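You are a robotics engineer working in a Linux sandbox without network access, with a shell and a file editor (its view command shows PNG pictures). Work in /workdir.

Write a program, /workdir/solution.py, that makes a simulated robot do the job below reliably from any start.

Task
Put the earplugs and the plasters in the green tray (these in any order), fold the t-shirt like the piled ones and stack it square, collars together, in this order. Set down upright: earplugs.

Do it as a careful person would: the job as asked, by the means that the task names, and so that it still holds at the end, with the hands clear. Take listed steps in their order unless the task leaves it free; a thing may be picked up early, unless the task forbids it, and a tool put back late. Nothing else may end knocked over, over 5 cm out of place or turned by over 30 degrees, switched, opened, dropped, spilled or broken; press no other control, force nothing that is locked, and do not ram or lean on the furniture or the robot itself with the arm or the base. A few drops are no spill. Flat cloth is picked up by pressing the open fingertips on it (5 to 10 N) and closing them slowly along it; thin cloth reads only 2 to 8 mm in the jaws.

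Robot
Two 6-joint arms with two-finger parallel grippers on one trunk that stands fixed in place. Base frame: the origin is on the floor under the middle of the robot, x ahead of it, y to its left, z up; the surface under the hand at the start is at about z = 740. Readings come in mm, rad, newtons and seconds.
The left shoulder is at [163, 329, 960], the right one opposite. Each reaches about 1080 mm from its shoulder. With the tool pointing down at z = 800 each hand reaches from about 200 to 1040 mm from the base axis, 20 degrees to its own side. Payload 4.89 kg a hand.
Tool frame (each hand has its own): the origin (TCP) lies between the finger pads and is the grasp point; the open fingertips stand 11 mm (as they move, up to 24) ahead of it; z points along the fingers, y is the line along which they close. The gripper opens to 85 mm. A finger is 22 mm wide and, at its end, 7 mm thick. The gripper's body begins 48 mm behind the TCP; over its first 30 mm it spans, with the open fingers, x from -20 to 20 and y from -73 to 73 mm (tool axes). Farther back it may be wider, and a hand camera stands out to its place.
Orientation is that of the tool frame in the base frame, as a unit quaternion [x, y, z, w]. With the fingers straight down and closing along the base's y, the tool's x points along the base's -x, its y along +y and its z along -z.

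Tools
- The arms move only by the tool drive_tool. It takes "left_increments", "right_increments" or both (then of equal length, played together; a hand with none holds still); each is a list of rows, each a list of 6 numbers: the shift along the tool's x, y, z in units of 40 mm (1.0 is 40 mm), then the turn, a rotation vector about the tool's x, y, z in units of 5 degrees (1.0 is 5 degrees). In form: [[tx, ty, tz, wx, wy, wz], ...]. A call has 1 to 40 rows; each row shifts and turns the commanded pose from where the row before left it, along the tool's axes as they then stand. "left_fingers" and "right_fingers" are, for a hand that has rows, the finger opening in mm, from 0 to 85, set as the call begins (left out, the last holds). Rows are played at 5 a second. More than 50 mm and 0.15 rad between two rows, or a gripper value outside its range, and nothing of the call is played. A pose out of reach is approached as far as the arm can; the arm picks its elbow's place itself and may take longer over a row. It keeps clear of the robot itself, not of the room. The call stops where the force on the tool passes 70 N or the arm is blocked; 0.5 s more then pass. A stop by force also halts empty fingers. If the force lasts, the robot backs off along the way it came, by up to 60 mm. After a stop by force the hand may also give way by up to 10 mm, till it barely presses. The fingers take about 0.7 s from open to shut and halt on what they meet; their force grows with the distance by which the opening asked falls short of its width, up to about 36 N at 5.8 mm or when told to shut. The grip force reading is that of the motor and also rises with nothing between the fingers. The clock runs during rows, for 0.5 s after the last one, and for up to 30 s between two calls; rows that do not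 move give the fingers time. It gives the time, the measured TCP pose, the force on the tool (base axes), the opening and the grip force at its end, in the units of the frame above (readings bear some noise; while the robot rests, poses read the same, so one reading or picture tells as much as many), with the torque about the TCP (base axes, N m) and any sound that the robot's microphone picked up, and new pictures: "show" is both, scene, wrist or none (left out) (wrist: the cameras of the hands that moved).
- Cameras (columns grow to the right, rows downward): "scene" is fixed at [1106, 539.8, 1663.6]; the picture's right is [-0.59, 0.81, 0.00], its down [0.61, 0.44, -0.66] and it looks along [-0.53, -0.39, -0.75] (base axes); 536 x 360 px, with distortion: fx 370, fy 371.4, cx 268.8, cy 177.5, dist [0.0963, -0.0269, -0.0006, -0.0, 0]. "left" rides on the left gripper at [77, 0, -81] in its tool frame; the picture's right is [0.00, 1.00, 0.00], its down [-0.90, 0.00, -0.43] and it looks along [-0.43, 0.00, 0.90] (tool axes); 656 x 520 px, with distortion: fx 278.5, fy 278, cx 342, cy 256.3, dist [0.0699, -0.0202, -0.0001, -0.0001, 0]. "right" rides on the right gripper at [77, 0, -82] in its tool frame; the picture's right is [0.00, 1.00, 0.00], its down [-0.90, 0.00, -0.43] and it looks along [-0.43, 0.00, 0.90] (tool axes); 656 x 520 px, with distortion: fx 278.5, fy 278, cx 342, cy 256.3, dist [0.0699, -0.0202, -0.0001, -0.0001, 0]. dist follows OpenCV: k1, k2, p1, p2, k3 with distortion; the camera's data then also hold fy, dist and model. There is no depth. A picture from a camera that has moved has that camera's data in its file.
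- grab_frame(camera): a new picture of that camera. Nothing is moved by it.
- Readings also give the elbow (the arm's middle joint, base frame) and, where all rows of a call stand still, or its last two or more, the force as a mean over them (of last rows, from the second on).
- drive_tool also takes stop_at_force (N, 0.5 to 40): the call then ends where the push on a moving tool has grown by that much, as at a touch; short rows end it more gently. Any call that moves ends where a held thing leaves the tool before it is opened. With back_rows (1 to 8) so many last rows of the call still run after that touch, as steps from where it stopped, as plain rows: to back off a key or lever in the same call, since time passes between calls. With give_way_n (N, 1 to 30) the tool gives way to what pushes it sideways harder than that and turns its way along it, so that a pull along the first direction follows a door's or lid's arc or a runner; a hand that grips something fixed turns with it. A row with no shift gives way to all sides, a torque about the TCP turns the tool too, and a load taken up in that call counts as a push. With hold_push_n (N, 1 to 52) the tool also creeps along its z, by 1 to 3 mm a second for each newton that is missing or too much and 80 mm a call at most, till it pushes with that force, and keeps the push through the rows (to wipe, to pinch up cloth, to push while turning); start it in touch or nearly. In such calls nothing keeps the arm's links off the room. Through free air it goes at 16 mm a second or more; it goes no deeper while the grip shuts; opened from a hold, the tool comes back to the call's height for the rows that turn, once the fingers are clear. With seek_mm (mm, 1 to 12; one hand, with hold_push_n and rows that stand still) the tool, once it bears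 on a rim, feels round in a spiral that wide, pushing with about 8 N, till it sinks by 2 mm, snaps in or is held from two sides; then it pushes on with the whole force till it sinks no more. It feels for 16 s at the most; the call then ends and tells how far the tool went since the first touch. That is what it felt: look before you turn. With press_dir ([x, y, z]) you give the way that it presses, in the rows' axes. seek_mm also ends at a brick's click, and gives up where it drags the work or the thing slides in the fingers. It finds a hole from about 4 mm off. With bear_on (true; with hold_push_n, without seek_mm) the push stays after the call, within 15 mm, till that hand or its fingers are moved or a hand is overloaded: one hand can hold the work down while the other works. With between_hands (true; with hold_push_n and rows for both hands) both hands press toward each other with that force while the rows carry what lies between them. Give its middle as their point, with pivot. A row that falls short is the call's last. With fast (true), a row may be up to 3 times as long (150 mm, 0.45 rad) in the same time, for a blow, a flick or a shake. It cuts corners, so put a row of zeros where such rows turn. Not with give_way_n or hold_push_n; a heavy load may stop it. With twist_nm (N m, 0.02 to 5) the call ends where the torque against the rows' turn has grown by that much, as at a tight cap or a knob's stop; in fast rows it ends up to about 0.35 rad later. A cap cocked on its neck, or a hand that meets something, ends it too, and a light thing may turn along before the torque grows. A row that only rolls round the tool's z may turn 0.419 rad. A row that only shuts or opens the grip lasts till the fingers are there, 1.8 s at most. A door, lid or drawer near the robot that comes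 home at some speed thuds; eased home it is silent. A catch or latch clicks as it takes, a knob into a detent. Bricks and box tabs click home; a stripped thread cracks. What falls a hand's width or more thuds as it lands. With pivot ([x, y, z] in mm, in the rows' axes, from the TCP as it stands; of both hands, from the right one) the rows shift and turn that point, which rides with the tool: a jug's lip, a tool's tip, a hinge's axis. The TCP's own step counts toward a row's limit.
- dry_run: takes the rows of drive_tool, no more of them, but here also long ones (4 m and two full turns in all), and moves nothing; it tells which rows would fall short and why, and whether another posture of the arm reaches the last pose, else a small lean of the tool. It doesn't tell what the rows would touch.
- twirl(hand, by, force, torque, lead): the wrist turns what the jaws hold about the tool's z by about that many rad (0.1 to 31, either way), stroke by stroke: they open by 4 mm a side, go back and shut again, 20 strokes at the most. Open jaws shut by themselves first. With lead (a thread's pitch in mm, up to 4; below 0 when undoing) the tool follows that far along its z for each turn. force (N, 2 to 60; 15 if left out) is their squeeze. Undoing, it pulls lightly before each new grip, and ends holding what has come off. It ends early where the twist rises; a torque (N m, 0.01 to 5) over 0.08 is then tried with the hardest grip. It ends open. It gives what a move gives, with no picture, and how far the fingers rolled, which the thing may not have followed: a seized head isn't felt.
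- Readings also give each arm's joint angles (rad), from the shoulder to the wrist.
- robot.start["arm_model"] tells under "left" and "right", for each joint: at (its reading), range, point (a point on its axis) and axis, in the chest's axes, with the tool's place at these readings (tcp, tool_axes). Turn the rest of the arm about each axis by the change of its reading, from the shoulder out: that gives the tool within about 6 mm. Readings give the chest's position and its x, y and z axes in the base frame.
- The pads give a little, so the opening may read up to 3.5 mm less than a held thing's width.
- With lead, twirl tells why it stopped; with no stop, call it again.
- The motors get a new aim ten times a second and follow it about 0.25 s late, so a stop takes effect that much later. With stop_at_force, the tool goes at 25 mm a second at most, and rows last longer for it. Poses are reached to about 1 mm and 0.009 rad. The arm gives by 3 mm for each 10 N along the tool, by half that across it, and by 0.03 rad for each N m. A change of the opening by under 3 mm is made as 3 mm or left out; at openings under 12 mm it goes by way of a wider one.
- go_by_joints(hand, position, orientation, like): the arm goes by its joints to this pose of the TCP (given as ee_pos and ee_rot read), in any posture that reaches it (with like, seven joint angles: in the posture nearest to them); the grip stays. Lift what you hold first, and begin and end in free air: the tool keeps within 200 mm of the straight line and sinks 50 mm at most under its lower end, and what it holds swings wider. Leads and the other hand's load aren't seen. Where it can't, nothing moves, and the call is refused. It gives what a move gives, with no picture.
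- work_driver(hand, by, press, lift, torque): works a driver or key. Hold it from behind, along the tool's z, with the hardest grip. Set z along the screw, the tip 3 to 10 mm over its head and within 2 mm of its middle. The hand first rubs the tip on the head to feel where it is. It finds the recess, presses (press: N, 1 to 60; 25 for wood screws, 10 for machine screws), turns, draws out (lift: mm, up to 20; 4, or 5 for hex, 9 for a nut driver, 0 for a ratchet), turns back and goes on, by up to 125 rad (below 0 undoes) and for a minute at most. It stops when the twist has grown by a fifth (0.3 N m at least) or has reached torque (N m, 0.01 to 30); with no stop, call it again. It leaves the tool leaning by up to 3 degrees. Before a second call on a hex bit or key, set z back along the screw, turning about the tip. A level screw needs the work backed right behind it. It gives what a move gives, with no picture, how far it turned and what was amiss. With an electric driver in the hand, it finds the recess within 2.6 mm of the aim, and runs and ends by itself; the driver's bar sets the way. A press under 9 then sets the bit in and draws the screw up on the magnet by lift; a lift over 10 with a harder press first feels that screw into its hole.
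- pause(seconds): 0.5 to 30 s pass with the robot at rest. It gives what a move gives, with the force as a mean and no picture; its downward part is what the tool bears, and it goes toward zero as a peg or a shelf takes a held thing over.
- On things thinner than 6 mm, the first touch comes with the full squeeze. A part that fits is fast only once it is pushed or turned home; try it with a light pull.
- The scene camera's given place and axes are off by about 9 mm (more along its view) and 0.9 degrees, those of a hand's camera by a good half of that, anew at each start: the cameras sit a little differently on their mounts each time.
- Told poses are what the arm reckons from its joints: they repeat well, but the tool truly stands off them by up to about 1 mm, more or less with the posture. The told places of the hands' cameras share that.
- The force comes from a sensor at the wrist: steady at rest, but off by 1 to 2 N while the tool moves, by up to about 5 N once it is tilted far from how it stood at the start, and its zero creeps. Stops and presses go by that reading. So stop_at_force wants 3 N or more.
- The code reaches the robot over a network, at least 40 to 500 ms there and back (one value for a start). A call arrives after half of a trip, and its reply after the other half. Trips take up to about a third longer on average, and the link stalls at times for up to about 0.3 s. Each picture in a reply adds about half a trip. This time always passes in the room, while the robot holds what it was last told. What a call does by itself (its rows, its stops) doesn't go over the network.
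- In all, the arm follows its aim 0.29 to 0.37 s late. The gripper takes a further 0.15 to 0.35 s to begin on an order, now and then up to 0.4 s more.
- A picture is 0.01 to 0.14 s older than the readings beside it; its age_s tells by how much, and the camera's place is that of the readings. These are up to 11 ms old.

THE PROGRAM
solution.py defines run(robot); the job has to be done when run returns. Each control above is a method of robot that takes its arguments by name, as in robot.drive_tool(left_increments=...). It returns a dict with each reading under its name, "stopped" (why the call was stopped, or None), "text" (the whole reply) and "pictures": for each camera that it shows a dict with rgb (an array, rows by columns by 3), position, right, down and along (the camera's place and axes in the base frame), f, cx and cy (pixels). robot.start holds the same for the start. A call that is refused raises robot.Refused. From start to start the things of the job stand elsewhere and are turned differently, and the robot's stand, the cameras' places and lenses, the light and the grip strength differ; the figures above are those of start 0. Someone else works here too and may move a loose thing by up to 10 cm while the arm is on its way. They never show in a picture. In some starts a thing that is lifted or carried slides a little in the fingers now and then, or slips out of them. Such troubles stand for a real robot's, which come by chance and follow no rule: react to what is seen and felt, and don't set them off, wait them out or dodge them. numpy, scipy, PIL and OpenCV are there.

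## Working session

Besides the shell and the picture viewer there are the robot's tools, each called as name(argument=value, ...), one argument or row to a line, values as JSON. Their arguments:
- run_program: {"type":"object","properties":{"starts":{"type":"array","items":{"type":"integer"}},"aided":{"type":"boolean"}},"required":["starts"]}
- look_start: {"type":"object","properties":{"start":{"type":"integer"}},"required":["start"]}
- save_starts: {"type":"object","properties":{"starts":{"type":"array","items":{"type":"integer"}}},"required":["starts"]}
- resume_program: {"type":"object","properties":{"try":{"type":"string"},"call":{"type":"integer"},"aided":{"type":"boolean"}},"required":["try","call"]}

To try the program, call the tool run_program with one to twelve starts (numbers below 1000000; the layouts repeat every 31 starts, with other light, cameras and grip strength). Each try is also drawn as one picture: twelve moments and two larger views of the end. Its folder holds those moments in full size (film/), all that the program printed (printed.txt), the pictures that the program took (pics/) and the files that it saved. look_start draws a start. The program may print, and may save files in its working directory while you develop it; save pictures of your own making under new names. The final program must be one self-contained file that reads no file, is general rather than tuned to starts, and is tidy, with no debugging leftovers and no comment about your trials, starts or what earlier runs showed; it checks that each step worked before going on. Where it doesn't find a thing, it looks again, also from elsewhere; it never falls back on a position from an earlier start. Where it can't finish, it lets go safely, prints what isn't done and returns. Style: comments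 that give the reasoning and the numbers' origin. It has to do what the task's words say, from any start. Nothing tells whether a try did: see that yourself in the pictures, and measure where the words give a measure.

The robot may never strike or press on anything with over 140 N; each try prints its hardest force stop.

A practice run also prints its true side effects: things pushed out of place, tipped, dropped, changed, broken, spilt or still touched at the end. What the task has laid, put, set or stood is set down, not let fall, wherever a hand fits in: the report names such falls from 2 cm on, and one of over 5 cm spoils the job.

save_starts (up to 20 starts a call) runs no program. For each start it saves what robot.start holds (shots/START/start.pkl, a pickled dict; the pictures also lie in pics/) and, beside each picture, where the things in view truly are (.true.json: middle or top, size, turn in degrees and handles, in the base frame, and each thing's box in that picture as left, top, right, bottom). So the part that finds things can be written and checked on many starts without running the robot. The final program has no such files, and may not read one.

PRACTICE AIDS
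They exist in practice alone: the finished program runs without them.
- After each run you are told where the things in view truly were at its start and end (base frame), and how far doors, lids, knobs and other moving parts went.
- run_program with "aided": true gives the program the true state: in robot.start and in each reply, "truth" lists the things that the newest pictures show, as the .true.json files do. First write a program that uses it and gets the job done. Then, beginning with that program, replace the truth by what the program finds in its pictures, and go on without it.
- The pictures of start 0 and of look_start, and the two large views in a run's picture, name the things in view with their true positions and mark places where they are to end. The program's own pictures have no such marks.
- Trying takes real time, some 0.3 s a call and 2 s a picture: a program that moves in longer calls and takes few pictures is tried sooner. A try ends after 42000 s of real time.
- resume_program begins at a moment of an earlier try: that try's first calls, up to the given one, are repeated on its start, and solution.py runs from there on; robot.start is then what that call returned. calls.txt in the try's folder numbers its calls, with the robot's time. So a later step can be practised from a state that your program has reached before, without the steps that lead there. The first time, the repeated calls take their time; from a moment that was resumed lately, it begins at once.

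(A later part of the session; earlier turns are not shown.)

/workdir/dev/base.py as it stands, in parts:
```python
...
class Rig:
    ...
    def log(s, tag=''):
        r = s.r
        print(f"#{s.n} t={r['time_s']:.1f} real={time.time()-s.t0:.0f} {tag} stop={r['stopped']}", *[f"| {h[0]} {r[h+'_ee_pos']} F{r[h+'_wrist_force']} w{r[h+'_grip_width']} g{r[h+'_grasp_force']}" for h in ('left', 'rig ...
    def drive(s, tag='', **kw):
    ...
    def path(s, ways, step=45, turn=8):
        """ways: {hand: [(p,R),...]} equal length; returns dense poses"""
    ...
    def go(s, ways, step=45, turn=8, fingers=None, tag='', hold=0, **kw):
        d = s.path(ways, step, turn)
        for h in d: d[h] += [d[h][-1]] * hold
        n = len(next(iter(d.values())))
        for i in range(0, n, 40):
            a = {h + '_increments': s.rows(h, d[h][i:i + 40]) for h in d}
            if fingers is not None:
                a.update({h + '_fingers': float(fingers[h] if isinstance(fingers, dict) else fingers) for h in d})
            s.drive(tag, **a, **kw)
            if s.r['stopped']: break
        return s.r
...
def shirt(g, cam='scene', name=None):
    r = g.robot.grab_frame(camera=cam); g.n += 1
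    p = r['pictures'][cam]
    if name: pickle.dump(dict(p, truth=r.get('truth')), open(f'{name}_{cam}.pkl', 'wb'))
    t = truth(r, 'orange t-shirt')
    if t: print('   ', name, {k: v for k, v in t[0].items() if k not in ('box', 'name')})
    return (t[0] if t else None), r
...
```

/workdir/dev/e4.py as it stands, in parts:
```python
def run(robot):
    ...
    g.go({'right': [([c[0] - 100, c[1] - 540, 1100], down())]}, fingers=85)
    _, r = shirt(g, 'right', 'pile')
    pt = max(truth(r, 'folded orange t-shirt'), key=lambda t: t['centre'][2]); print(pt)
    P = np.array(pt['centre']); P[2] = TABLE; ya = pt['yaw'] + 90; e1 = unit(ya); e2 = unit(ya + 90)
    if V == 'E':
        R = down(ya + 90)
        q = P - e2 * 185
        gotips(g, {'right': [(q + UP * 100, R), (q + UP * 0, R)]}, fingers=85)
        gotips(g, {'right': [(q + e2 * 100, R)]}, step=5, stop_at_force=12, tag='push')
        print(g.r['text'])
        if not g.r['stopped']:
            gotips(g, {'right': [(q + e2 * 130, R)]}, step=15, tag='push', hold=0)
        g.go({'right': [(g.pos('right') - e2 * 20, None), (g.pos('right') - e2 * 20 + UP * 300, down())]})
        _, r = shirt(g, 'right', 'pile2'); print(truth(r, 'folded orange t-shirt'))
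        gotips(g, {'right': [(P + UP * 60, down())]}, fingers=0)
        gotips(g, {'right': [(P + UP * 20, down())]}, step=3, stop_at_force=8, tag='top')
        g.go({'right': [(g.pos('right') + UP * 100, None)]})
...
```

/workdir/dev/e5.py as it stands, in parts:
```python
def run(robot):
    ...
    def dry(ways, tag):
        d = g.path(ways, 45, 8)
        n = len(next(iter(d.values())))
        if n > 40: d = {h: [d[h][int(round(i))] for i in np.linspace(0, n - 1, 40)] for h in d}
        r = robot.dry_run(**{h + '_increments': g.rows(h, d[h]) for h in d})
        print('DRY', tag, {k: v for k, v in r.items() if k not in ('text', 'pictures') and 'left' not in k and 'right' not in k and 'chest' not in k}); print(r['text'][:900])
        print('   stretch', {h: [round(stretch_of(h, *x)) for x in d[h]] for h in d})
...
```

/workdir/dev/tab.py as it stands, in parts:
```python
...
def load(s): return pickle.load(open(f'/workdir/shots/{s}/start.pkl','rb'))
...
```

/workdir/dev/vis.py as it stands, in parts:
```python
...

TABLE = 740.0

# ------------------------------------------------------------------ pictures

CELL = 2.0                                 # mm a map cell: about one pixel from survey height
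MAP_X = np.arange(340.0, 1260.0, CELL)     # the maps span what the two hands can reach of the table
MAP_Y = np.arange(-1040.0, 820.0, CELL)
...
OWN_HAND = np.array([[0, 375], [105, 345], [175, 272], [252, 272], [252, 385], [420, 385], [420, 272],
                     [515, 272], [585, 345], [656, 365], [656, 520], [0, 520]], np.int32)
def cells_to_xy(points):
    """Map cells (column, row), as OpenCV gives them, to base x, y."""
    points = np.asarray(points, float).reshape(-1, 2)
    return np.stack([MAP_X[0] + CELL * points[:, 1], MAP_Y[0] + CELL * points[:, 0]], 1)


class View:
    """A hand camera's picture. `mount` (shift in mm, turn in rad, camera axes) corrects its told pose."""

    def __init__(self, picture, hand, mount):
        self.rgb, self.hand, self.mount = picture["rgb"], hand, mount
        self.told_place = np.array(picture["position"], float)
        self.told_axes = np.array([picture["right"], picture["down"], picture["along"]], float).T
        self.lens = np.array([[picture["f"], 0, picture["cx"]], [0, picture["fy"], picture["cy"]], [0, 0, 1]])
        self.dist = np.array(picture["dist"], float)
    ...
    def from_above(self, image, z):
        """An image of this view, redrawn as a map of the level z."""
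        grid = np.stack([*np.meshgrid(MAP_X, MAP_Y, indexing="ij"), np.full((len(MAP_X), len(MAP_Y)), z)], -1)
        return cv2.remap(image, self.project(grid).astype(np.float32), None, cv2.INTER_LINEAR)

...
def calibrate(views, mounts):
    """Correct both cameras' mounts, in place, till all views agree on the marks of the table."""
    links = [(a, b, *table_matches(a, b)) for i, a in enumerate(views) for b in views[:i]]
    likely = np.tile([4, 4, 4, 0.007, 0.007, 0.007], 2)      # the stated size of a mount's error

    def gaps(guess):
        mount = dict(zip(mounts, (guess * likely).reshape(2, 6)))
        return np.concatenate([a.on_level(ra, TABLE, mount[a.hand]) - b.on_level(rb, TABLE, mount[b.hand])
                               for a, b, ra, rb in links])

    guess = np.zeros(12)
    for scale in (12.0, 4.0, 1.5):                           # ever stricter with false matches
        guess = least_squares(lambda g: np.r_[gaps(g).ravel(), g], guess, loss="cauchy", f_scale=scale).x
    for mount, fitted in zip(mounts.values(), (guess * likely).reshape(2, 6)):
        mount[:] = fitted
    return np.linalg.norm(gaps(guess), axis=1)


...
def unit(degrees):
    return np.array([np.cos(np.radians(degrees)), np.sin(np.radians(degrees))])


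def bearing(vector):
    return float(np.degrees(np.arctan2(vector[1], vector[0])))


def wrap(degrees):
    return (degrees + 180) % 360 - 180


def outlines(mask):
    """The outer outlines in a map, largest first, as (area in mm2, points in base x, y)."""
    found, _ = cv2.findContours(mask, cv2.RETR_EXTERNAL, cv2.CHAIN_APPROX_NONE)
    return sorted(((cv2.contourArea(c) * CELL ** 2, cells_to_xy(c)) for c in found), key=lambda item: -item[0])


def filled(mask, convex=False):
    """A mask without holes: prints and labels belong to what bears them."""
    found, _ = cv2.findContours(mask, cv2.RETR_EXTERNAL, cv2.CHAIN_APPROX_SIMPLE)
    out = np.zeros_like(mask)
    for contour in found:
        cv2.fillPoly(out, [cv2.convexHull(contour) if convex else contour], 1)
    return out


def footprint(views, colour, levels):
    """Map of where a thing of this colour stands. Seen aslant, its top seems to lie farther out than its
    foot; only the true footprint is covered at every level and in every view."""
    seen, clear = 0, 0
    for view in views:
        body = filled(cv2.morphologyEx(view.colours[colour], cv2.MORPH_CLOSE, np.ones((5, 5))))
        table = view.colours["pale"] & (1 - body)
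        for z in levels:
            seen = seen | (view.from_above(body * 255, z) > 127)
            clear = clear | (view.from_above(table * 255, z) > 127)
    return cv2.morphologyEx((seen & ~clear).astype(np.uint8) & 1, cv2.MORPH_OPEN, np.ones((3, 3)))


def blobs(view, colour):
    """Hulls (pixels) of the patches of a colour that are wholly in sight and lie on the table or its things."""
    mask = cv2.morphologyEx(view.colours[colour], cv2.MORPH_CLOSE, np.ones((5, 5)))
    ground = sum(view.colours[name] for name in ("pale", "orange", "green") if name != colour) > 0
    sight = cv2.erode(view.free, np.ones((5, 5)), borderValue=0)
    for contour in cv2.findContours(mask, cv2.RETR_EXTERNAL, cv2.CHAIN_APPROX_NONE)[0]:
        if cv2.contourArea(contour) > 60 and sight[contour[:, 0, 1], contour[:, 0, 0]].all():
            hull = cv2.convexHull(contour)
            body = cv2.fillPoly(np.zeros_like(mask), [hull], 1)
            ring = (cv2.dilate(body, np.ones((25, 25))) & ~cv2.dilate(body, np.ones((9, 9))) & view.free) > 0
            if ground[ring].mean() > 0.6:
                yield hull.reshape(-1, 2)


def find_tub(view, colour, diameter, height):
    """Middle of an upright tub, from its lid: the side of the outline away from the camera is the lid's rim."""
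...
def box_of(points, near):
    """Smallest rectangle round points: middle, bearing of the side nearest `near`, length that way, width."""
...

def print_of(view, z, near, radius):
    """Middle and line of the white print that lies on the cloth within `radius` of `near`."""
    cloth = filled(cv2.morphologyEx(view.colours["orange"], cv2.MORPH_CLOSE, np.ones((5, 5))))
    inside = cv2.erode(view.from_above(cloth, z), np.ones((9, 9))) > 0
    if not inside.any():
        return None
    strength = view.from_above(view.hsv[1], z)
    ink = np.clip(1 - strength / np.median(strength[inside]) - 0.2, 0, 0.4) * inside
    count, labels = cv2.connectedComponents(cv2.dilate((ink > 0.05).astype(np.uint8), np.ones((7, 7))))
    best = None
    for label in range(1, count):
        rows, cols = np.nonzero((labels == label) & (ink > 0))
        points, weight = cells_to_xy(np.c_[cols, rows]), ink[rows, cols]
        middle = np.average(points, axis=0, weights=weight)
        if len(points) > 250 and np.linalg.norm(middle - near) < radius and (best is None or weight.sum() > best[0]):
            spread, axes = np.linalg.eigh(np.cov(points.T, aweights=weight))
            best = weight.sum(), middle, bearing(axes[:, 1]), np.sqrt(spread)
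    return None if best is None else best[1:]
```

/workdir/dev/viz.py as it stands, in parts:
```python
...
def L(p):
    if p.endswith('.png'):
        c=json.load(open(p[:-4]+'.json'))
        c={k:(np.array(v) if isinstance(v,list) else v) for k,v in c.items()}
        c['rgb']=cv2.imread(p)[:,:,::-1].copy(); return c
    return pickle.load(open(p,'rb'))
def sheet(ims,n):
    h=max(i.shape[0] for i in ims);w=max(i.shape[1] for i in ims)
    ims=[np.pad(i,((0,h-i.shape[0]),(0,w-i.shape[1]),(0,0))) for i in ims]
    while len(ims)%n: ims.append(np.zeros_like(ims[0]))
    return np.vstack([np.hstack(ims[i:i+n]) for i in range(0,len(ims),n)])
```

```bash
cd /workdir; python3 - <<'EOF'
s=open('dev/vis.py').read()
s=s.replace("likely = np.tile([4, 4, 4, 0.007, 0.007, 0.007], 2)      # the stated size of a mount's error","likely = np.tile([4, 4, 7, 0.007, 0.007, 0.007], 2)      # the stated size of a mount's error")
s=s[:s.index('def footprint(')]+s[s.index('def blobs('):]
s=s[:s.index('def print_of(')]
s+='''def cloth_map(view, z):
    """The orange cloth in a view, with its print, as a map of the level z."""
    cloth = filled(cv2.morphologyEx(view.colours["orange"], cv2.MORPH_CLOSE, np.ones((3, 3))))
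    return (view.from_above(cloth * 255, z) > 127).astype(np.uint8)


def whole_cloths(view, z, without=None):
    """Outlines of the cloths of which the view shows all, less what lies in the polygon `without`."""
    cloth = cloth_map(view, z)
    if without is not None:
        cv2.fillPoly(cloth, [np.round(xy_to_cells(without)).astype(np.int32)], 0)
    sight = view.from_above(cv2.erode(view.free, np.ones((5, 5)), borderValue=0), z)
    sight = cv2.erode(sight, np.ones((3, 3)), borderValue=0)
    for contour in cv2.findContours(cv2.morphologyEx(cloth, cv2.MORPH_OPEN, np.ones((3, 3))),
                                    cv2.RETR_EXTERNAL, cv2.CHAIN_APPROX_NONE)[0]:
        area = cv2.contourArea(contour) * CELL ** 2
        if area > 40e3 and sight[contour[:, 0, 1], contour[:, 0, 0]].all():
            yield area, cells_to_xy(contour)


def prints(view, z):
    """Middle and line of each whole white print on the cloth."""
    inside = cv2.erode(cloth_map(view, z), np.ones((7, 7))) > 0
    if not inside.any():
        return
    strength = view.from_above(view.hsv[1], z)
    ink = np.clip(0.8 - strength / np.median(strength[inside]), 0, 0.4) * inside
    count, labels = cv2.connectedComponents(cv2.dilate((ink > 0.05).astype(np.uint8), np.ones((7, 7))))
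    for label in range(1, count):
        rows, cols = np.nonzero((labels == label) & (ink > 0))
        if len(rows) > 250:
            points, weight = cells_to_xy(np.c_[cols, rows]), ink[rows, cols]
            spread, axes = np.linalg.eigh(np.cov(points.T, aweights=weight))
            if 34 < np.sqrt(spread[1]) < 52 and np.sqrt(spread[0]) < 22:      # two lines, about 150 by 45 mm
                yield np.average(points, axis=0, weights=weight), bearing(axes[:, 1])


def print_on(view, z, outline):
    """The print inside an outline, or None."""
    polygon = outline.astype(np.float32)
    return next((p for p in prints(view, z) if cv2.pointPolygonTest(polygon, tuple(p[0]), False) > 0), None)


def find_pile(view):
    """The pile: its place is that of the top shirt's print, its heading the way to the collar."""
    for area, outline in whole_cloths(view, TABLE + PILE_HEIGHT - 8):
        middle, turn, length, width = box_of(outline, 0)
        if length < width:
            turn, length, width = wrap(turn + 90), width, length
        mark = print_on(view, TABLE + PILE_HEIGHT, outline)
        if mark and 300 < length < 430 and 230 < width < 340 and area > 0.85 * length * width:
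            frame = Frame(mark[0], turn)
            local = frame.local(outline)
            # The fold edge is straight from side to side; the shoulders slope away from the collar.
            spans = [np.ptp(local[sign * local[:, 0] > (sign * local[:, 0]).max() - 16, 1]) for sign in (1, -1)]
            return Frame(mark[0], wrap(turn + (0 if spans[0] < spans[1] else 180))), outline
    return None


def hull_sides(outline):
    """The long sides of an outline's hull: their ends, and how far the outline falls back from them."""
    corners = np.sort(cv2.convexHull(outline.astype(np.float32), returnPoints=False).ravel())
    hull = outline[corners].astype(np.float32)
    kept = cv2.approxPolyDP(hull, 4.0, True).reshape(-1, 2)
    corners = np.sort([corners[np.argmin(np.linalg.norm(hull - point, axis=1))] for point in kept])
    for first, last in zip(corners, np.roll(corners, -1)):
        part = np.roll(outline, -first, 0)[:(last - first) % len(outline) + 1]
        if np.linalg.norm(part[-1] - part[0]) > 100:
            yield part[0], part[-1], np.abs((part - part[0]) @ unit(bearing(part[-1] - part[0]) + 90)).max()


def inside_edge(outline, frame, left, inset):
    """The point `inset` inside the edge that a frame faces, on the line `left` mm to its left."""
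    local = frame.local(outline)
    return frame.base([local[np.abs(local[:, 1] - left) < 3, 0].max() - inset, left])


def find_shirt(view):
    """The unfolded shirt: its outline, and frames at the middle of its hem and neck that face outward."""
    for area, outline in whole_cloths(view, TABLE + 4):
        if area < 170e3:
            continue
        sides = [(Frame((a + b) / 2, bearing(b - a) + 90), np.linalg.norm(b - a), depth)
                 for a, b, depth in hull_sides(outline)]
        for frame, _, _ in sides:
            if frame.local(outline.mean(0))[0] > 0:
                frame.heading = wrap(frame.heading + 180)
        # The hem is the one long side without a bay (the flanks have the armpits); the neck is the shallow
        # bay between the collar's two peaks, opposite to it.
        hems = [frame for frame, length, depth in sides if length > 380 and depth < 25]
        necks = [frame for frame, length, depth in sides if 115 < length < 200 and 7 < depth < 50
                 and hems and abs(wrap(frame.heading - hems[0].heading)) > 150]
        if necks:
            return outline, hems[0], min(necks, key=lambda frame: hems[0].local(frame.place)[0])
    return None


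def find_strip(view, without):
    """The shirt with its sides folded under: a frame on its middle line, level with the collar's peaks and
    facing out, its outline in that frame, and its print."""
    for area, outline in whole_cloths(view, TABLE + 10, without):
        mark = print_on(view, TABLE + 15, outline)
        if area > 120e3 and mark:
            middle, turn, length, width = box_of(outline, bearing(mark[0] - outline.mean(0)))
            frame = Frame(middle, turn)
            along = np.linspace(-length / 2 + 60, length / 2 - 90, 12)
            slope, offset = np.polyfit(along, [np.mean(edges_at(frame.local(outline), s)) for s in along], 1)
            frame = Frame(frame.base([0, offset]), turn + np.degrees(slope))
            frame = Frame(frame.base([frame.local(outline)[:, 0].max(), 0]), frame.heading)
            return frame, frame.local(outline), mark
    return None


def edges_at(local, along):
    """The right and the left edge of an outline at one place along it."""
    across = local[np.abs(local[:, 0] - along) < 8, 1]
    return across.min(), across.max()
'''
s=s.replace('''def outlines(mask):
    """The outer outlines in a map, largest first, as (area in mm2, points in base x, y)."""
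    found, _ = cv2.findContours(mask, cv2.RETR_EXTERNAL, cv2.CHAIN_APPROX_NONE)
    return sorted(((cv2.contourArea(c) * CELL ** 2, cells_to_xy(c)) for c in found), key=lambda item: -item[0])
''','''class Frame:
    """A place on the table and a heading in degrees. Its own coordinates are (ahead, to the left)."""

    def __init__(self, place, heading):
        self.place, self.heading = np.array(place, float), float(heading)

    def axes(self):
        return np.array([unit(self.heading), unit(self.heading + 90)])

    def base(self, points):
        return self.place + np.asarray(points, float) @ self.axes()

    def local(self, points):
        return (np.asarray(points, float) - self.place) @ self.axes().T
''')
s=s.replace('''def filled(mask, convex=False):''','''def filled(mask):''').replace('''    out = np.zeros_like(mask)
    for contour in found:
        cv2.fillPoly(out, [cv2.convexHull(contour) if convex else contour], 1)
    return out''','''    return cv2.drawContours(np.zeros_like(mask), found, -1, 1, cv2.FILLED)''')
s=s.replace('''class View:''','''def xy_to_cells(points):
    return (np.asarray(points, float) - [MAP_X[0], MAP_Y[0]])[:, ::-1] / CELL


class View:''',1)
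s=s.replace("TABLE = 740.0\n","TABLE = 740.0\nPILE_HEIGHT = 39.0\n")
open('dev/vis.py','w').write(s)
EOF
cat > dev/t2.py <<'EOF'
import sys,time,pickle; sys.path.insert(0,'dev')
from viz import L,sheet
from vis import *
np.set_printoptions(precision=0,suppress=True,linewidth=200)
for s in (40, 42, 44, 56, 43, 35, 48, 34, 31, 52):
    M=pickle.load(open(f'runs/008_start{s}/M.pkl','rb'))
    P=[L(f'runs/008_start{s}/s{i}_{h}.pkl') for h in M for i in range(3)]
    V=[View(p,h,M[h]) for p,h in zip(P,'left left left right right right'.split())]
    c=[np.array(t['centre'][:2]) for p in P for t in p['truth'] if t['name']=='orange t-shirt'][0]
    for i,v in enumerate(V):
        r=find_pile(v)
        if r: print(s,i,'pile',r[0].place,round(r[0].heading,1))
        r=find_shirt(v)
        if r:
            o,h,n=r; print(s,i,'hem',h.place-c,round(h.heading),'neck',n.place-c,round(n.heading),'S',inside_edge(o,n,142,14)-c,'H',inside_edge(o,h,-135,14)-c)
EOF
python3 dev/t2.py
```

```text
56 3 pile [ 708. -694.] 4.4
35 3 pile [ 668. -495.] 0.0
35 5 pile [ 670. -495.] 2.4
48 3 pile [ 681. -468.] 4.9
48 5 pile [ 682. -468.] 7.3
34 3 pile [ 776. -548.] 16.1
52 3 pile [ 663. -527.] -11.9
52 5 pile [ 665. -527.] -11.2
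```

```bash
cd /workdir; cat > dev/t3.py <<'EOF'
import sys,time,pickle; sys.path.insert(0,'dev')
from viz import L,sheet
from vis import *
np.set_printoptions(precision=0,suppress=True,linewidth=200)
ims=[]
for s,n in ((52,'s0_left'),(35,'s0_left'),(42,'s0_right'),(31,'s0_right')):
    M=pickle.load(open(f'runs/008_start{s}/M.pkl','rb')); h=n[3:]
    v=View(L(f'runs/008_start{s}/{n}.pkl'),h,M[h])
    for a,o in whole_cloths(v,744):
        print(s,a,[(round(np.linalg.norm(a-b)),round(d)) for a,b,d in hull_sides(o)])
    im=v.rgb[:,:,::-1].copy(); cv2.polylines(im,[OWN_HAND],True,(0,255,0)); ims.append(im)
cv2.imwrite('v/a.png',sheet(ims,2))
EOF
python3 dev/t3.py
```

```text
(no output)
```

View /workdir/v/a.png

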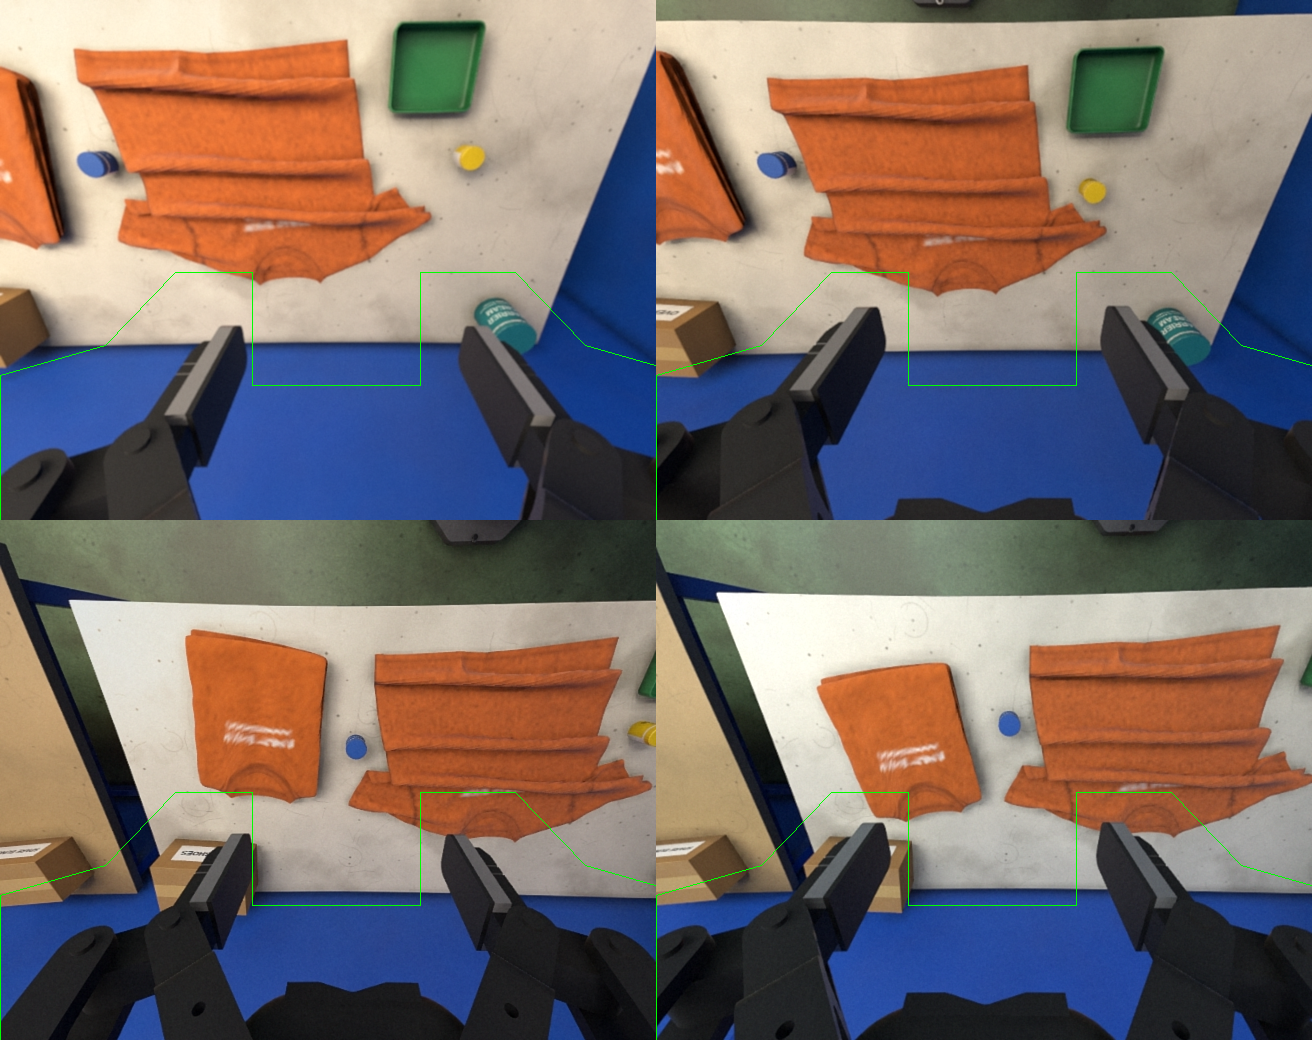

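```bash
cd /workdir; cat > dev/act.py <<'EOF'


# ------------------------------------------------------------------ moving

class Trouble(Exception):
    """A step did not work; the message says what was seen or felt."""


def at(xy, height):
    """The point `height` above the table."""
    return np.array([xy[0], xy[1], TABLE + height])


def tipped(degrees, toward):
    """The turn that swings a tool's fingertips out toward a bearing."""
    return Rot.from_rotvec(np.radians(degrees) * np.r_[unit(toward - 90), 0])


def yawed(degrees):
    return Rot.from_euler("z", degrees, degrees=True)


def down(yaw=0.0):
    """Fingers straight down, closing along the bearing yaw + 90; the camera is on the side yaw + 180."""
    return yawed(yaw) * Rot.from_quat([0, 1, 0, 0])


def in_reach(hand, tip, turn):
    """Whether the arm gets there with its elbow still bent. The lengths are those of the arm model."""
    along = turn.apply([0, 0, 1])
    wrist = tip - (242 + TIP) * along - np.r_[ARM_FOOT[hand], 960]
    radius = max(np.linalg.norm(wrist[:2]), 135)
    plane = unit(bearing(wrist) + SIDE[hand] * np.degrees(np.arcsin(134 / radius)))
    offset = 100 * unit(bearing([along[:2] @ plane, along[2]]) + 90)
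    return np.linalg.norm([np.sqrt(radius ** 2 - 134 ** 2), wrist[2]] - offset) < 800     # 817 when straight


def leaning(hand, tip, turn, toward, most):
    """The orientation tipped toward a bearing just as far as reach demands, or None."""
    return next((tipped(lean, toward) * turn for lean in range(0, most + 1, 2)
                 if in_reach(hand, tip, tipped(lean, toward) * turn)), None)


class Rig:
    """Both arms and their cameras. A pose is (tip, turn): the shut fingertips' place and the orientation."""

    def __init__(self, robot):
        self.robot, self.reading = robot, robot.start
        self.mounts = {hand: np.zeros(6) for hand in SIDE}

    def pose(self, hand):
        turn = Rot.from_quat(self.reading[hand + "_ee_rot"])
        return np.array(self.reading[hand + "_ee_pos"]) + turn.apply([0, 0, TIP]), turn

    def width(self, hand):
        return self.reading[hand + "_grip_width"]

    def view(self, hand):
        return View(self.robot.grab_frame(camera=hand)["pictures"][hand], hand, self.mounts[hand])

    def _drive(self, rows, fingers, options):
        call = {hand + "_increments": rows[hand] for hand in rows}
        if fingers is not None:
            call.update({hand + "_fingers": float(fingers) for hand in rows})
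        self.reading = self.robot.drive_tool(**call, **options)

    def stay(self, hands, fingers=None, **options):
        """Stand still while the fingers move or the tool presses."""
        self._drive({hand: [[0.0] * 6] * 2 for hand in hands}, fingers, options)

    def _rows(self, stations, step):
        """Rows along straight lines through the stations, from where the hands are; at most one call's worth."""
        here = {hand: self.pose(hand) for hand in stations[0]}
        rows = {hand: [] for hand in here}
        for index, station in enumerate(stations):
            spins = {hand: (here[hand][1].inv() * station[hand][1]).as_rotvec() for hand in here}
            count = int(max(1, *(np.ceil(max(np.linalg.norm(station[hand][0] - here[hand][0]) / step,
                                             np.linalg.norm(spins[hand]) / 0.14)) for hand in here)))
            if index and len(rows[next(iter(here))]) + count > 40:
                return rows, stations[index:]
            for hand, (start, turn) in here.items():
                spin = Rot.from_rotvec(spins[hand] / count)
                for _ in range(min(count, 40)):
                    shift = turn.inv().apply((station[hand][0] - start) / count) + [0, 0, TIP] - spin.apply([0, 0, TIP])
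                    rows[hand].append([*map(float, shift / 40), *map(float, spin.as_rotvec(degrees=True) / 5)])
                    turn = turn * spin
            if count > 40:
                return rows, stations
            here = dict(station)
        return rows, []

    def move(self, *stations, step=45, fingers=None):
        """Take the hands through stations, each a dict of poses by hand; `step` is the mm for each 0.2 s."""
        left_to_go = list(stations)
        for _ in range(len(stations) + 2):
            rows, left_to_go = self._rows(left_to_go, step)
            self._drive(rows, fingers, {})
            if self.reading["stopped"]:
                raise Trouble(self.reading["stopped"])
            if not left_to_go:
                break
        for hand, (tip, _) in stations[-1].items():
            if np.linalg.norm(self.pose(hand)[0] - tip) > 12:
                raise Trouble(f"the {hand} hand stopped short of {np.round(tip)}")

    def feel(self, station, force):
        """Go slowly toward a station; True where something was met on the way."""
        self._drive(self._rows([station], 4)[0], None, {"stop_at_force": force})
        return bool(self.reading["stopped"])

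    def shifted(self, hands, by):
        return {hand: (self.pose(hand)[0] + by, self.pose(hand)[1]) for hand in hands}

    def rise(self, hands=SIDE, height=150):
        """Bring the hands that are low straight up, clear of all that is on the table."""
        low = {hand: (at(tip, height), turn) for hand in hands for tip, turn in [self.pose(hand)]
               if tip[2] < TABLE + height - 20}
        if low:
            self.move(low)

    def pinch(self, poses, opening=45):
        """Pinch up flat cloth: open fingertips pressed on it with 7 N, then shut along it."""
        def above(height):         # a tipped finger touches with its lower corner, 11 mm off its middle
            return {hand: (tip + UP * (height + 11 * abs(turn.apply([1, 0, 0])[2])), turn)
                    for hand, (tip, turn) in poses.items()}

        self.move(above(90), above(30), above(5), fingers=opening)
        self.stay(poses, hold_push_n=7)
        self.stay(poses, fingers=0, hold_push_n=7)
        self.check_cloth(poses)

    def check_cloth(self, hands):
        for hand in hands:
            if not 1.2 < self.width(hand) < 25:                # cloth reads 2 to 8 mm, empty jaws 0
                raise Trouble(f"no cloth in the {hand} hand")

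    def look_for(self, what, finder, near, hands, distance, busy=None):
        """Aim a camera at `near` and let `finder` search its picture; failing that, from other places."""
        self.rise([hand for hand in SIDE if hand != busy])
        for hand, farther, yaw, aside in [(hand, *other) for other in VANTAGES for hand in hands]:
            target = at(near + np.array(aside), 0)
            toward = bearing(target[:2] - ARM_FOOT[hand])
            turns = (tipped(lean, toward) * down(yaw) for lean in range(0, 50, 3))
            poses = ((target - turn.apply([0, 0, distance + farther]), turn) for turn in turns)
            pose = next((pose for pose in poses if in_reach(hand, *pose)), None)
            if pose:
                self.move({**{other: PARKED[other] for other in SIDE if other != busy}, hand: pose}, fingers=85)
                found = finder(self.view(hand))
                if found is not None:
                    return found
        raise Trouble(f"{what} can't be seen")


# ------------------------------------------------------------------ the job

class Job:
    def __init__(self, robot):
        self.rig = Rig(robot)

    def survey(self):
        """Look over the table from three poses a hand, calibrate the cameras, note where things are."""
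        views = []
        for station in SURVEY:
            self.rig.move(station, fingers=85)
            views += [self.rig.view(hand) for hand in station]
        calibrate(views, self.rig.mounts)

        def first(finder):
            return next((found for found in map(finder, views) if found is not None), None)

        self.tubs = {name: first(lambda view: find_tub(view, *TUBS[name])) for name in TUBS}
        self.tray = first(find_tray)
        self.cloth = cloth_map(views[0], TABLE + 4) | cloth_map(views[1], TABLE + 4)
        self.shirt = first(find_shirt)
        self.pile = first(find_pile)

    def grip_yaw(self, middle, yaw):
        """Of the yaws round `yaw`, the one that keeps the open fingers farthest from the cloth."""
        room = cv2.distanceTransform(1 - self.cloth, cv2.DIST_L2, 3) * CELL

        def clearance(turn):
            cols, rows = np.round(xy_to_cells([middle + side * 42 * unit(turn + 90) for side in (1, -1)])).astype(int).T
            return min(room[rows.clip(0, len(MAP_X) - 1), cols.clip(0, len(MAP_Y) - 1)].min(), 35)

        return max(yaw + np.arange(-45, 46, 15), key=lambda turn: clearance(turn) - 0.05 * abs(turn - yaw))

    def put_in_tray(self, name):
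        rig = self.rig
        colour, diameter, height = TUBS[name]
        middle = self.tubs[name]
        hand = min(SIDE, key=lambda hand: np.linalg.norm(middle - ARM_FOOT[hand]))
        other = "left" if hand == "right" else "right"
        grip = height - 30
        lean = 0 if hand == "left" else 22

        def hold(yaw):
            return tipped(lean, yaw + 180) * down(yaw)

        turn = hold(self.grip_yaw(middle, -90))
        for _ in range(3):
            rig.rise([hand])
            rig.move({hand: (at(middle, grip + 3) - turn.apply([0, 0, 80]), turn)}, fingers=85)
            seen = find_tub(rig.view(hand), *TUBS[name])
            if seen is None:
                seen = rig.look_for(name, lambda view: find_tub(view, *TUBS[name]), middle, [hand], 350)
            moved, middle = np.linalg.norm(seen - middle), seen
            if moved < 12:
                break
        rig.move({hand: (at(middle, grip + 3) - turn.apply([0, 0, 50]), turn)}, fingers=diameter + 22)
        if rig.feel({hand: (at(middle, grip + 3), turn)}, 6):
            raise Trouble("met something")
        rig.stay([hand], fingers=0)
        if abs(rig.width(hand) - diameter) > 6:
            raise Trouble("not gripped")
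        watch = self.tray[0] + [30, 230 * SIDE[other] - (60 if other == "right" else 100)]
        self.tray = rig.look_for("tray", find_tray, watch, [other], 480, busy=hand)
        slot = self.tray[0] + SIDE[hand] * 34 * unit(self.tray[1])
        placing = hold(self.tray[1] - 180)
        carry = grip + 3 + (45 if hand == "left" else 58)
        rig.move({hand: (at(middle, carry), turn)}, {hand: (at(slot, carry), placing)},
                 {hand: (at(slot, grip + 3 + 20), placing)}, step=35)
        rig.feel({hand: (at(slot, grip + 3 - 6), placing)}, 4)
        rig.stay([hand], fingers=diameter + 16)
        rig.rise([hand])

    def fold_sides(self):
        rig = self.rig
        near = self.shirt[0].mean(0) if self.shirt else np.array([750.0, 0])
        outline, hem, neck = rig.look_for("shirt", find_shirt, near, ["right", "left"], 590)
        shoulder = at(inside_edge(outline, neck, 142, 14), 0)
        seam = at(inside_edge(outline, hem, -135, 14), 0)
        turns = {"left": tipped(28, neck.heading) * down(neck.heading), "right": down(neck.heading)}
        rig.move({hand: (at(tip, 230), turns[hand]) for hand, tip in (("left", shoulder), ("right", seam))})
        rig.pinch({"left": (shoulder, turns["left"]), "right": (seam, turns["right"])})

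        def line(middle, height, heading, length, roll):
            turn = tipped(roll, heading - 90) * yawed(heading - neck.heading)
            return {hand: (at(middle + SIDE[hand] * length / 2 * unit(heading), height), turn * turns[hand])
                    for hand in SIDE}

        start = (shoulder + seam)[:2] / 2
        lane = Frame(self.tray[0] + [62, -329 + LANE_LEFT], 83)
        rig.move(line(start + [-45, -10], 130, 14, 470, 0), line(start + [-90, -60], 330, 35, 540, 10),
                 line(lane.place + [30, -40], 480, 60, 580, 25), line(lane.place, 560, lane.heading, 620, 35), step=42)
        rig.check_cloth(SIDE)
        rig.feel(line(lane.place, 560, lane.heading, 660, 35), 3.5)
        length = np.linalg.norm(rig.pose("left")[0] - rig.pose("right")[0])
        rig.move(*[line(lane.base([0, -out]), height, lane.heading + slant, length - slack, roll)
                   for out, height, roll, slant, slack in LAY_SIDES], step=26)
        rig.check_cloth(SIDE)
        rig.stay(SIDE, fingers=30)
        self.strip_near = lane.base([0, -140])

    def plan_tug(self, packet, size, edges=("right", "left", "fold")):
        """Best single pull that takes the packet on to the pile."""
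        goal = self.pile[0]
        length, width = size
        grips = []
        for along in np.arange(-length / 2 + 30, length / 2 - 75, 10):
            grips += [(along, SIDE[edge] * (width / 2 - TUG_INSET), SIDE[edge] * 90) for edge in edges if edge in SIDE]
        if "fold" in edges:
            grips += [(TUG_INSET - length / 2, left, 180) for left in np.arange(30 - width / 2, width / 2 - 29, 10)]
        grips = np.array(grips)
        points, normals = grips[:, :2], grips[:, 2]
        pull = goal.base(points) - packet.base(points)
        way, run = np.degrees(np.arctan2(pull[:, 1], pull[:, 0])), np.linalg.norm(pull, axis=1)
        arm, axis = np.linalg.norm(points, axis=1), np.degrees(np.arctan2(points[:, 1], points[:, 0]))
        steer = np.radians(wrap(packet.heading + axis - way))
        left_over = np.degrees(2 * np.arctan(np.tan(steer / 2) * np.exp(-run / (arm + 120 ** 2 / arm))))
        askew = wrap(way + left_over - axis - goal.heading)
        slant = np.abs(wrap(way - packet.heading - normals))
        cost = 15 * np.abs(askew) + 3 * np.maximum(slant - 50, 0)
        best = np.argmin(cost)
        return cost[best] + run[best], points[best], normals[best], askew[best]

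    def fold_in_half(self):
        rig = self.rig
        pile, pile_outline = self.pile
        strip, outline, mark = rig.look_for("strip", lambda view: find_strip(view, pile.base(pile.local(pile_outline) * 1.1)),
                                            self.strip_near, ["left", "right"], 560)
        right, left = edges_at(outline, -FOLD_LENGTH)
        size = FOLD_LENGTH, left - right
        self.mark = strip.local(mark[0]) + [FOLD_LENGTH / 2, 0], mark[1] - strip.heading
        self.size = size
        note('strip', strip.place, strip.heading, 'len', np.ptp(outline[:, 0]), 'edges', [np.round(edges_at(outline, s)) for s in (-70, -200, -360, -500, -640)], 'mark', self.mark)
        out = strip.heading - 90
        tips = {"left": at(strip.base([-FOLD_LENGTH, left - 14]), 4), "right": at(strip.base([-FOLD_LENGTH, right + 14]), 4)}
        turns = {"left": tipped(30, out) * down(out), "right": tipped(18, out) * down(out)}
        span = size[1] - 28 + 6

        def line(middle, height, heading, roll, most=40):
            turn = tipped(roll, heading) * yawed(heading - strip.heading)
            station = {}
            for hand in SIDE:
                tip = at(middle + SIDE[hand] * span / 2 * unit(heading + 90), height)
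                station[hand] = tip, leaning(hand, tip, turn * turns[hand], heading - 90, most)
            return station

        def laying(packet):
            return [line(packet.base([out - FOLD_LENGTH / 2, 0]), height, packet.heading, roll, most)
                    for out, height, roll, most in LAY_HALF]

        choices = []
        for slant in SLANTS:
            for ahead in range(-80, 81, 20):
                for aside in range(ASIDE_MIN, 261, 20):
                    packet = Frame(pile.base([ahead, aside]), pile.heading + slant)
                    cost = self.plan_tug(packet, size, ["right"])[0]
                    off_pile = pile.local(packet.base([FOLD_LENGTH / 2, -size[1] / 2]))[1] - 143
                    overhang = self.tray[0][0] - 113 - packet.base([-FOLD_LENGTH / 2, size[1] / 2])[0]
                    choices.append((cost + 2 * max(off_pile, 0) + 3 * max(overhang, 0), packet))
        choices.sort(key=lambda choice: choice[0])
        cost, packet = next((cost, packet) for cost, packet in choices
                            if all(turn is not None for station in laying(packet) for _, turn in station.values()))
        note('lay', round(cost), pile.local(packet.place), packet.heading - pile.heading, self.plan_tug(packet, size, ["right"]))
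        rig.move({"right": (tips["right"] + UP * 260, turns["right"]), "left": (tips["left"] + [-60, 120, 260], turns["left"])})
        rig.pinch({hand: (tips[hand], turns[hand]) for hand in SIDE})
        middle = (tips["left"] + tips["right"])[:2] / 2
        stations = laying(packet)
        rig.move(line(middle, 200, strip.heading, 10), line(middle, 385, strip.heading - 10, 25), stations[0], step=35)
        rig.check_cloth(SIDE)
        rig.move(*stations[1:], step=26)
        rig.check_cloth(SIDE)
        rig.stay(SIDE, fingers=35)
        self.packet = packet

    def find_packet(self, view):
        offset, slant = self.mark
        for middle, line in prints(view, TABLE + PILE_HEIGHT + 10):
            heading = self.packet.heading + (line - slant - self.packet.heading + 90) % 180 - 90
            packet = Frame(Frame(middle, heading).base(-offset), heading)
            if np.linalg.norm(packet.place - self.packet.place) < 80 and abs(heading - self.packet.heading) < 30:
                return packet
        return None

    def square_up(self):
        rig = self.rig
        pile = self.pile[0]
        for n in range(TUGS + 1):
            packet = self.packet = rig.look_for("packet", self.find_packet, self.packet.place, ["right"], 400)
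            note('packet', pile.local(packet.place), wrap(packet.heading - pile.heading))
            corners = np.array([[1, 1], [1, -1], [-1, 1], [-1, -1]]) * self.size / 2
            if np.linalg.norm(packet.base(corners) - pile.base(corners), axis=1).max() < 12 or n == TUGS:
                return
            cost, point, normal, askew = self.plan_tug(packet, self.size)
            note('tug', cost, point, normal, askew)
            start, end = packet.base(point), pile.base(point)
            outward = bearing(start - ARM_FOOT["right"])
            yaw = packet.heading + normal + (90 if TUG_ACROSS else 0)
            yaw = outward + (yaw - outward + 90) % 180 - 90
            swing = wrap(pile.heading - packet.heading)
            rig.move({"right": (at(start, 200), down(yaw))})
            rig.pinch({"right": (at(start, PILE_HEIGHT + 12), down(yaw))}, TUG_OPENING)
            low = rig.pose("right")[0][2] - TABLE
            rig.move({"right": (at(start + 0.1 * (end - start), low + TUG_LIFT), down(yaw + 0.15 * swing))},
                     {"right": (at(start + 0.85 * (end - start), max(low, PILE_HEIGHT) + TUG_LIFT), down(yaw + 0.9 * swing))},
                     {"right": (at(end, PILE_HEIGHT + 12), down(yaw + swing))}, step=20)
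            rig.stay(["right"], fingers=TUG_OPENING)
            self.packet = Frame(pile.place, pile.heading)


def run(robot):
    job = Job(robot)
    job.survey()
    job.pile = job.rig.look_for("pile", find_pile, job.pile[0].place if job.pile else np.array([730., -580]), ["right"], 420)
    note('pile', job.pile[0].place, job.pile[0].heading, 'tray', job.tray, job.tubs)
    for name in TUBS:
        job.put_in_tray(name)
    job.fold_sides()
    job.fold_in_half()
    job.square_up()
EOF
cat > dev/const.py <<'EOF'


UP = np.array([0, 0, 1.0])
TIP = 24.0
SIDE = {"left": 1, "right": -1}
ARM_FOOT = {"left": np.array([60.0, 420.0]), "right": np.array([60.0, -420.0])}
PARKED = {hand: (at([480, 560 * side], 330), down()) for hand, side in SIDE.items()}
VANTAGES = [(0, 0, (0, 0)), (70, 0, (40, 0)), (70, 35, (-40, 60)), (70, -35, (-40, -60))]
SURVEY = [{"left": (at([660, 200], 530), tipped(12, 0) * down()), "right": (at([640, -520], 530), tipped(12, 0) * down())},
          {"left": (at([600, 330], 390), down(-110)), "right": (at([660, -460], 370), down(110))},
          {"left": (at([640, 280], 460), tipped(12, 10) * down(100)), "right": (at([620, -470], 460), tipped(12, -10) * down(-100))}]
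TUBS = {"earplugs": ("yellow", 44, 52), "plasters": ("blue", 48, 44)}
LANE_LEFT = 15
LAY_SIDES = [(45, 535, 35, -7.5, 0), (340, 240, 45, -7.5, 0), (260, 230, 40, -6, 0), (160, 170, 30, -3, 0), (72, 82, 20, -1, 10), (15, 18, 15, 0, 30)]
FOLD_LENGTH = 365
LAY_HALF = [(345, 400, 27, 34), (335, 340, 27, 34), (120, 150, 22, 24), (12, 58, 10, 16)]
SLANTS = range(0, 51, 10)
ASIDE_MIN = 0
TUG_INSET, TUG_ACROSS, TUG_OPENING, TUG_LIFT, TUGS = 14, False, 45, 20, 2
EOF
cat > dev/log.py <<'EOF'


# ---- development logging
import os, sys, time, pickle, traceback
np.set_printoptions(precision=1, suppress=True, linewidth=220)
START = int(os.getcwd().split('start')[-1].split('_')[0]) if 'start' in os.getcwd() else -1
_log = open('log.txt', 'w', buffering=1); _t0 = time.time(); _n = [0]
def note(*a): print('>>', *[round(x, 1) if isinstance(x, float) else x for x in a], file=_log)
_drive0, _view0, _run0 = Rig._drive, Rig.view, run
def _drive1(self, rows, fingers, options):
    _drive0(self, rows, fingers, options); r = self.reading; _n[0] += 1
    f = sys._getframe(2)
    while f.f_code.co_name in ('pinch', 'rise'): f = f.f_back
    print(f"#{_n[0]} t{r['time_s']:.0f} r{time.time()-_t0:.0f} {f.f_code.co_name}:{sys._getframe(1).f_code.co_name}", *[f"|{h[0]} {np.round(self.pose(h)[0]).astype(int).tolist()} F{np.round(r[h+'_wrist_force']).astype(int).tolist()} w{r[h+'_grip_width']}".replace(', ', ',') for h in rows], r['stopped'] or '', [k for k in r if k not in self.robot.start and k != 'truth'] or '', file=_log)
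def _view1(self, hand):
    r = self.robot.grab_frame(camera=hand); _n[0] += 1
    pickle.dump(dict(r['pictures'][hand], hand=hand, mount=self.mounts[hand].copy(), truth=r.get('truth')), open(f'v{_n[0]:03d}_{hand}.pkl', 'wb'))
    print(f'#{_n[0]} view {hand}', file=_log)
    return View(r['pictures'][hand], hand, self.mounts[hand])
Rig._drive, Rig.view = _drive1, _view1
def run(robot):
    globals().update(VARIANTS.get(START, {})); note('variant', VARIANTS.get(START))
    try: _run0(robot)
    except Exception: traceback.print_exc(file=_log); print('FAILED', repr(sys.exc_info()[1]))
VARIANTS = {}
EOF
cat > dev/fake.py <<'EOF'
"""kinematic stand-in for the robot: renders the table from a survey picture; for catching coding slips"""
import sys,pickle,os; sys.path.insert(0,'/workdir/dev')
src=''.join(open(f'/workdir/dev/{n}.py').read() for n in ('vis','act','const'))
exec(compile(src,'sol','exec'))
np.set_printoptions(precision=1, suppress=True, linewidth=220)
def note(*a): print('>>',*a)
import time
for P,ya,c in (((794,-700),9.5,(807,-129)),((807,-629),-12,(807,-79)),((738,-668),-7,(807,-129)),((660,-526),-11,(707,21)),((678,-469),6,(757,71)),((772,-549),17,(807,21)),((739,-579),4,(807,-29))):
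    class R:
        def look_for(s,*a,**k):
            f=Frame(np.array(c)+[15,25]+340*unit(83),83)
            o=np.array([(x,y) for x in np.arange(-685,1,2) for y in (-140,140)],float)
            return f,o,(f.base([-185,0]),173)
        def move(s,*st,**k):
            for x in st:
                for h,(t,r) in x.items():
                    if r is None or not in_reach(h,t,r): print('  unreachable',h,t)
        def __getattr__(s,n): return lambda *a,**k: None
    j=Job.__new__(Job); j.rig=R(); j.pile=Frame(P,ya),np.zeros((4,2)); j.strip_near=0; j.tray=(np.array(c)+[-209,339],90)
    t=time.time(); print(P,ya); j.fold_in_half(); print('  ',round(time.time()-t,1),'s')
EOF
python3 dev/fake.py | grep -v strip
```

```text
Traceback (most recent call last):
  File "/workdir/dev/fake.py", line 4, in <module>
    exec(compile(src,'sol','exec'))
    ~~~~^^^^^^^^^^^^^^^^^^^^^^^^^^^
  File "sol", line 389, in <module>
  File "sol", line 459, in Rig
NameError: name 'SIDE' is not defined
```

```bash
cd /workdir; sed -i 's/def rise(self, hands=SIDE, height=150)/def rise(self, hands=("left", "right"), height=150)/' dev/act.py; python3 dev/fake.py | grep -v strip
```

```text
(794, -700) 9.5
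>> lay 204 [-60. 160.] 20.0 (np.float64(190.84539536541445), array([  57.5, -126. ]), np.float64(-90.0), np.float64(-0.16503590159970827))
   0.8 s
(807, -629) -12
>> lay 250 [-80. 120.] 40.0 (np.float64(249.67217332946674), array([  97.5, -126. ]), np.float64(-90.0), np.float64(2.4268586709106046))
  unreachable right [ 944.   -94.2 1004. ]
   1.2 s
(738, -668) -7
>> lay 191 [-40. 140.] 30.0 (np.float64(190.8737446652053), array([  57.5, -126. ]), np.float64(-90.0), np.float64(0.30758518005205815))
   0.6 s
(660, -526) -11
>> lay 96 [-40.  60.] 10.0 (np.float64(95.65424650240674), array([  97.5, -126. ]), np.float64(-90.0), np.float64(0.9606192455681253))
   0.1 s
(678, -469) 6
>> lay 21 [-0. 20.] 0.0 (np.float64(21.36160306314908), array([  -2.5, -126. ]), np.float64(-90.0), np.float64(0.09077353754327078))
  unreachable right [ 894.    55.8 1004. ]
   0.1 s
(772, -549) 17
>> lay 70 [-20.  40.] 10.0 (np.float64(69.94163694234922), array([  97.5, -126. ]), np.float64(-90.0), np.float64(0.7396911790264085))
  unreachable right [ 944.     5.8 1004. ]
   0.1 s
(739, -579) 4
>> lay 108 [-20.  60.] 20.0 (np.float64(107.53319374683734), array([  97.5, -126. ]), np.float64(-90.0), np.float64(0.3420129000778047))
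  unreachable right [ 944.   -44.2 1004. ]
   0.2 s
```

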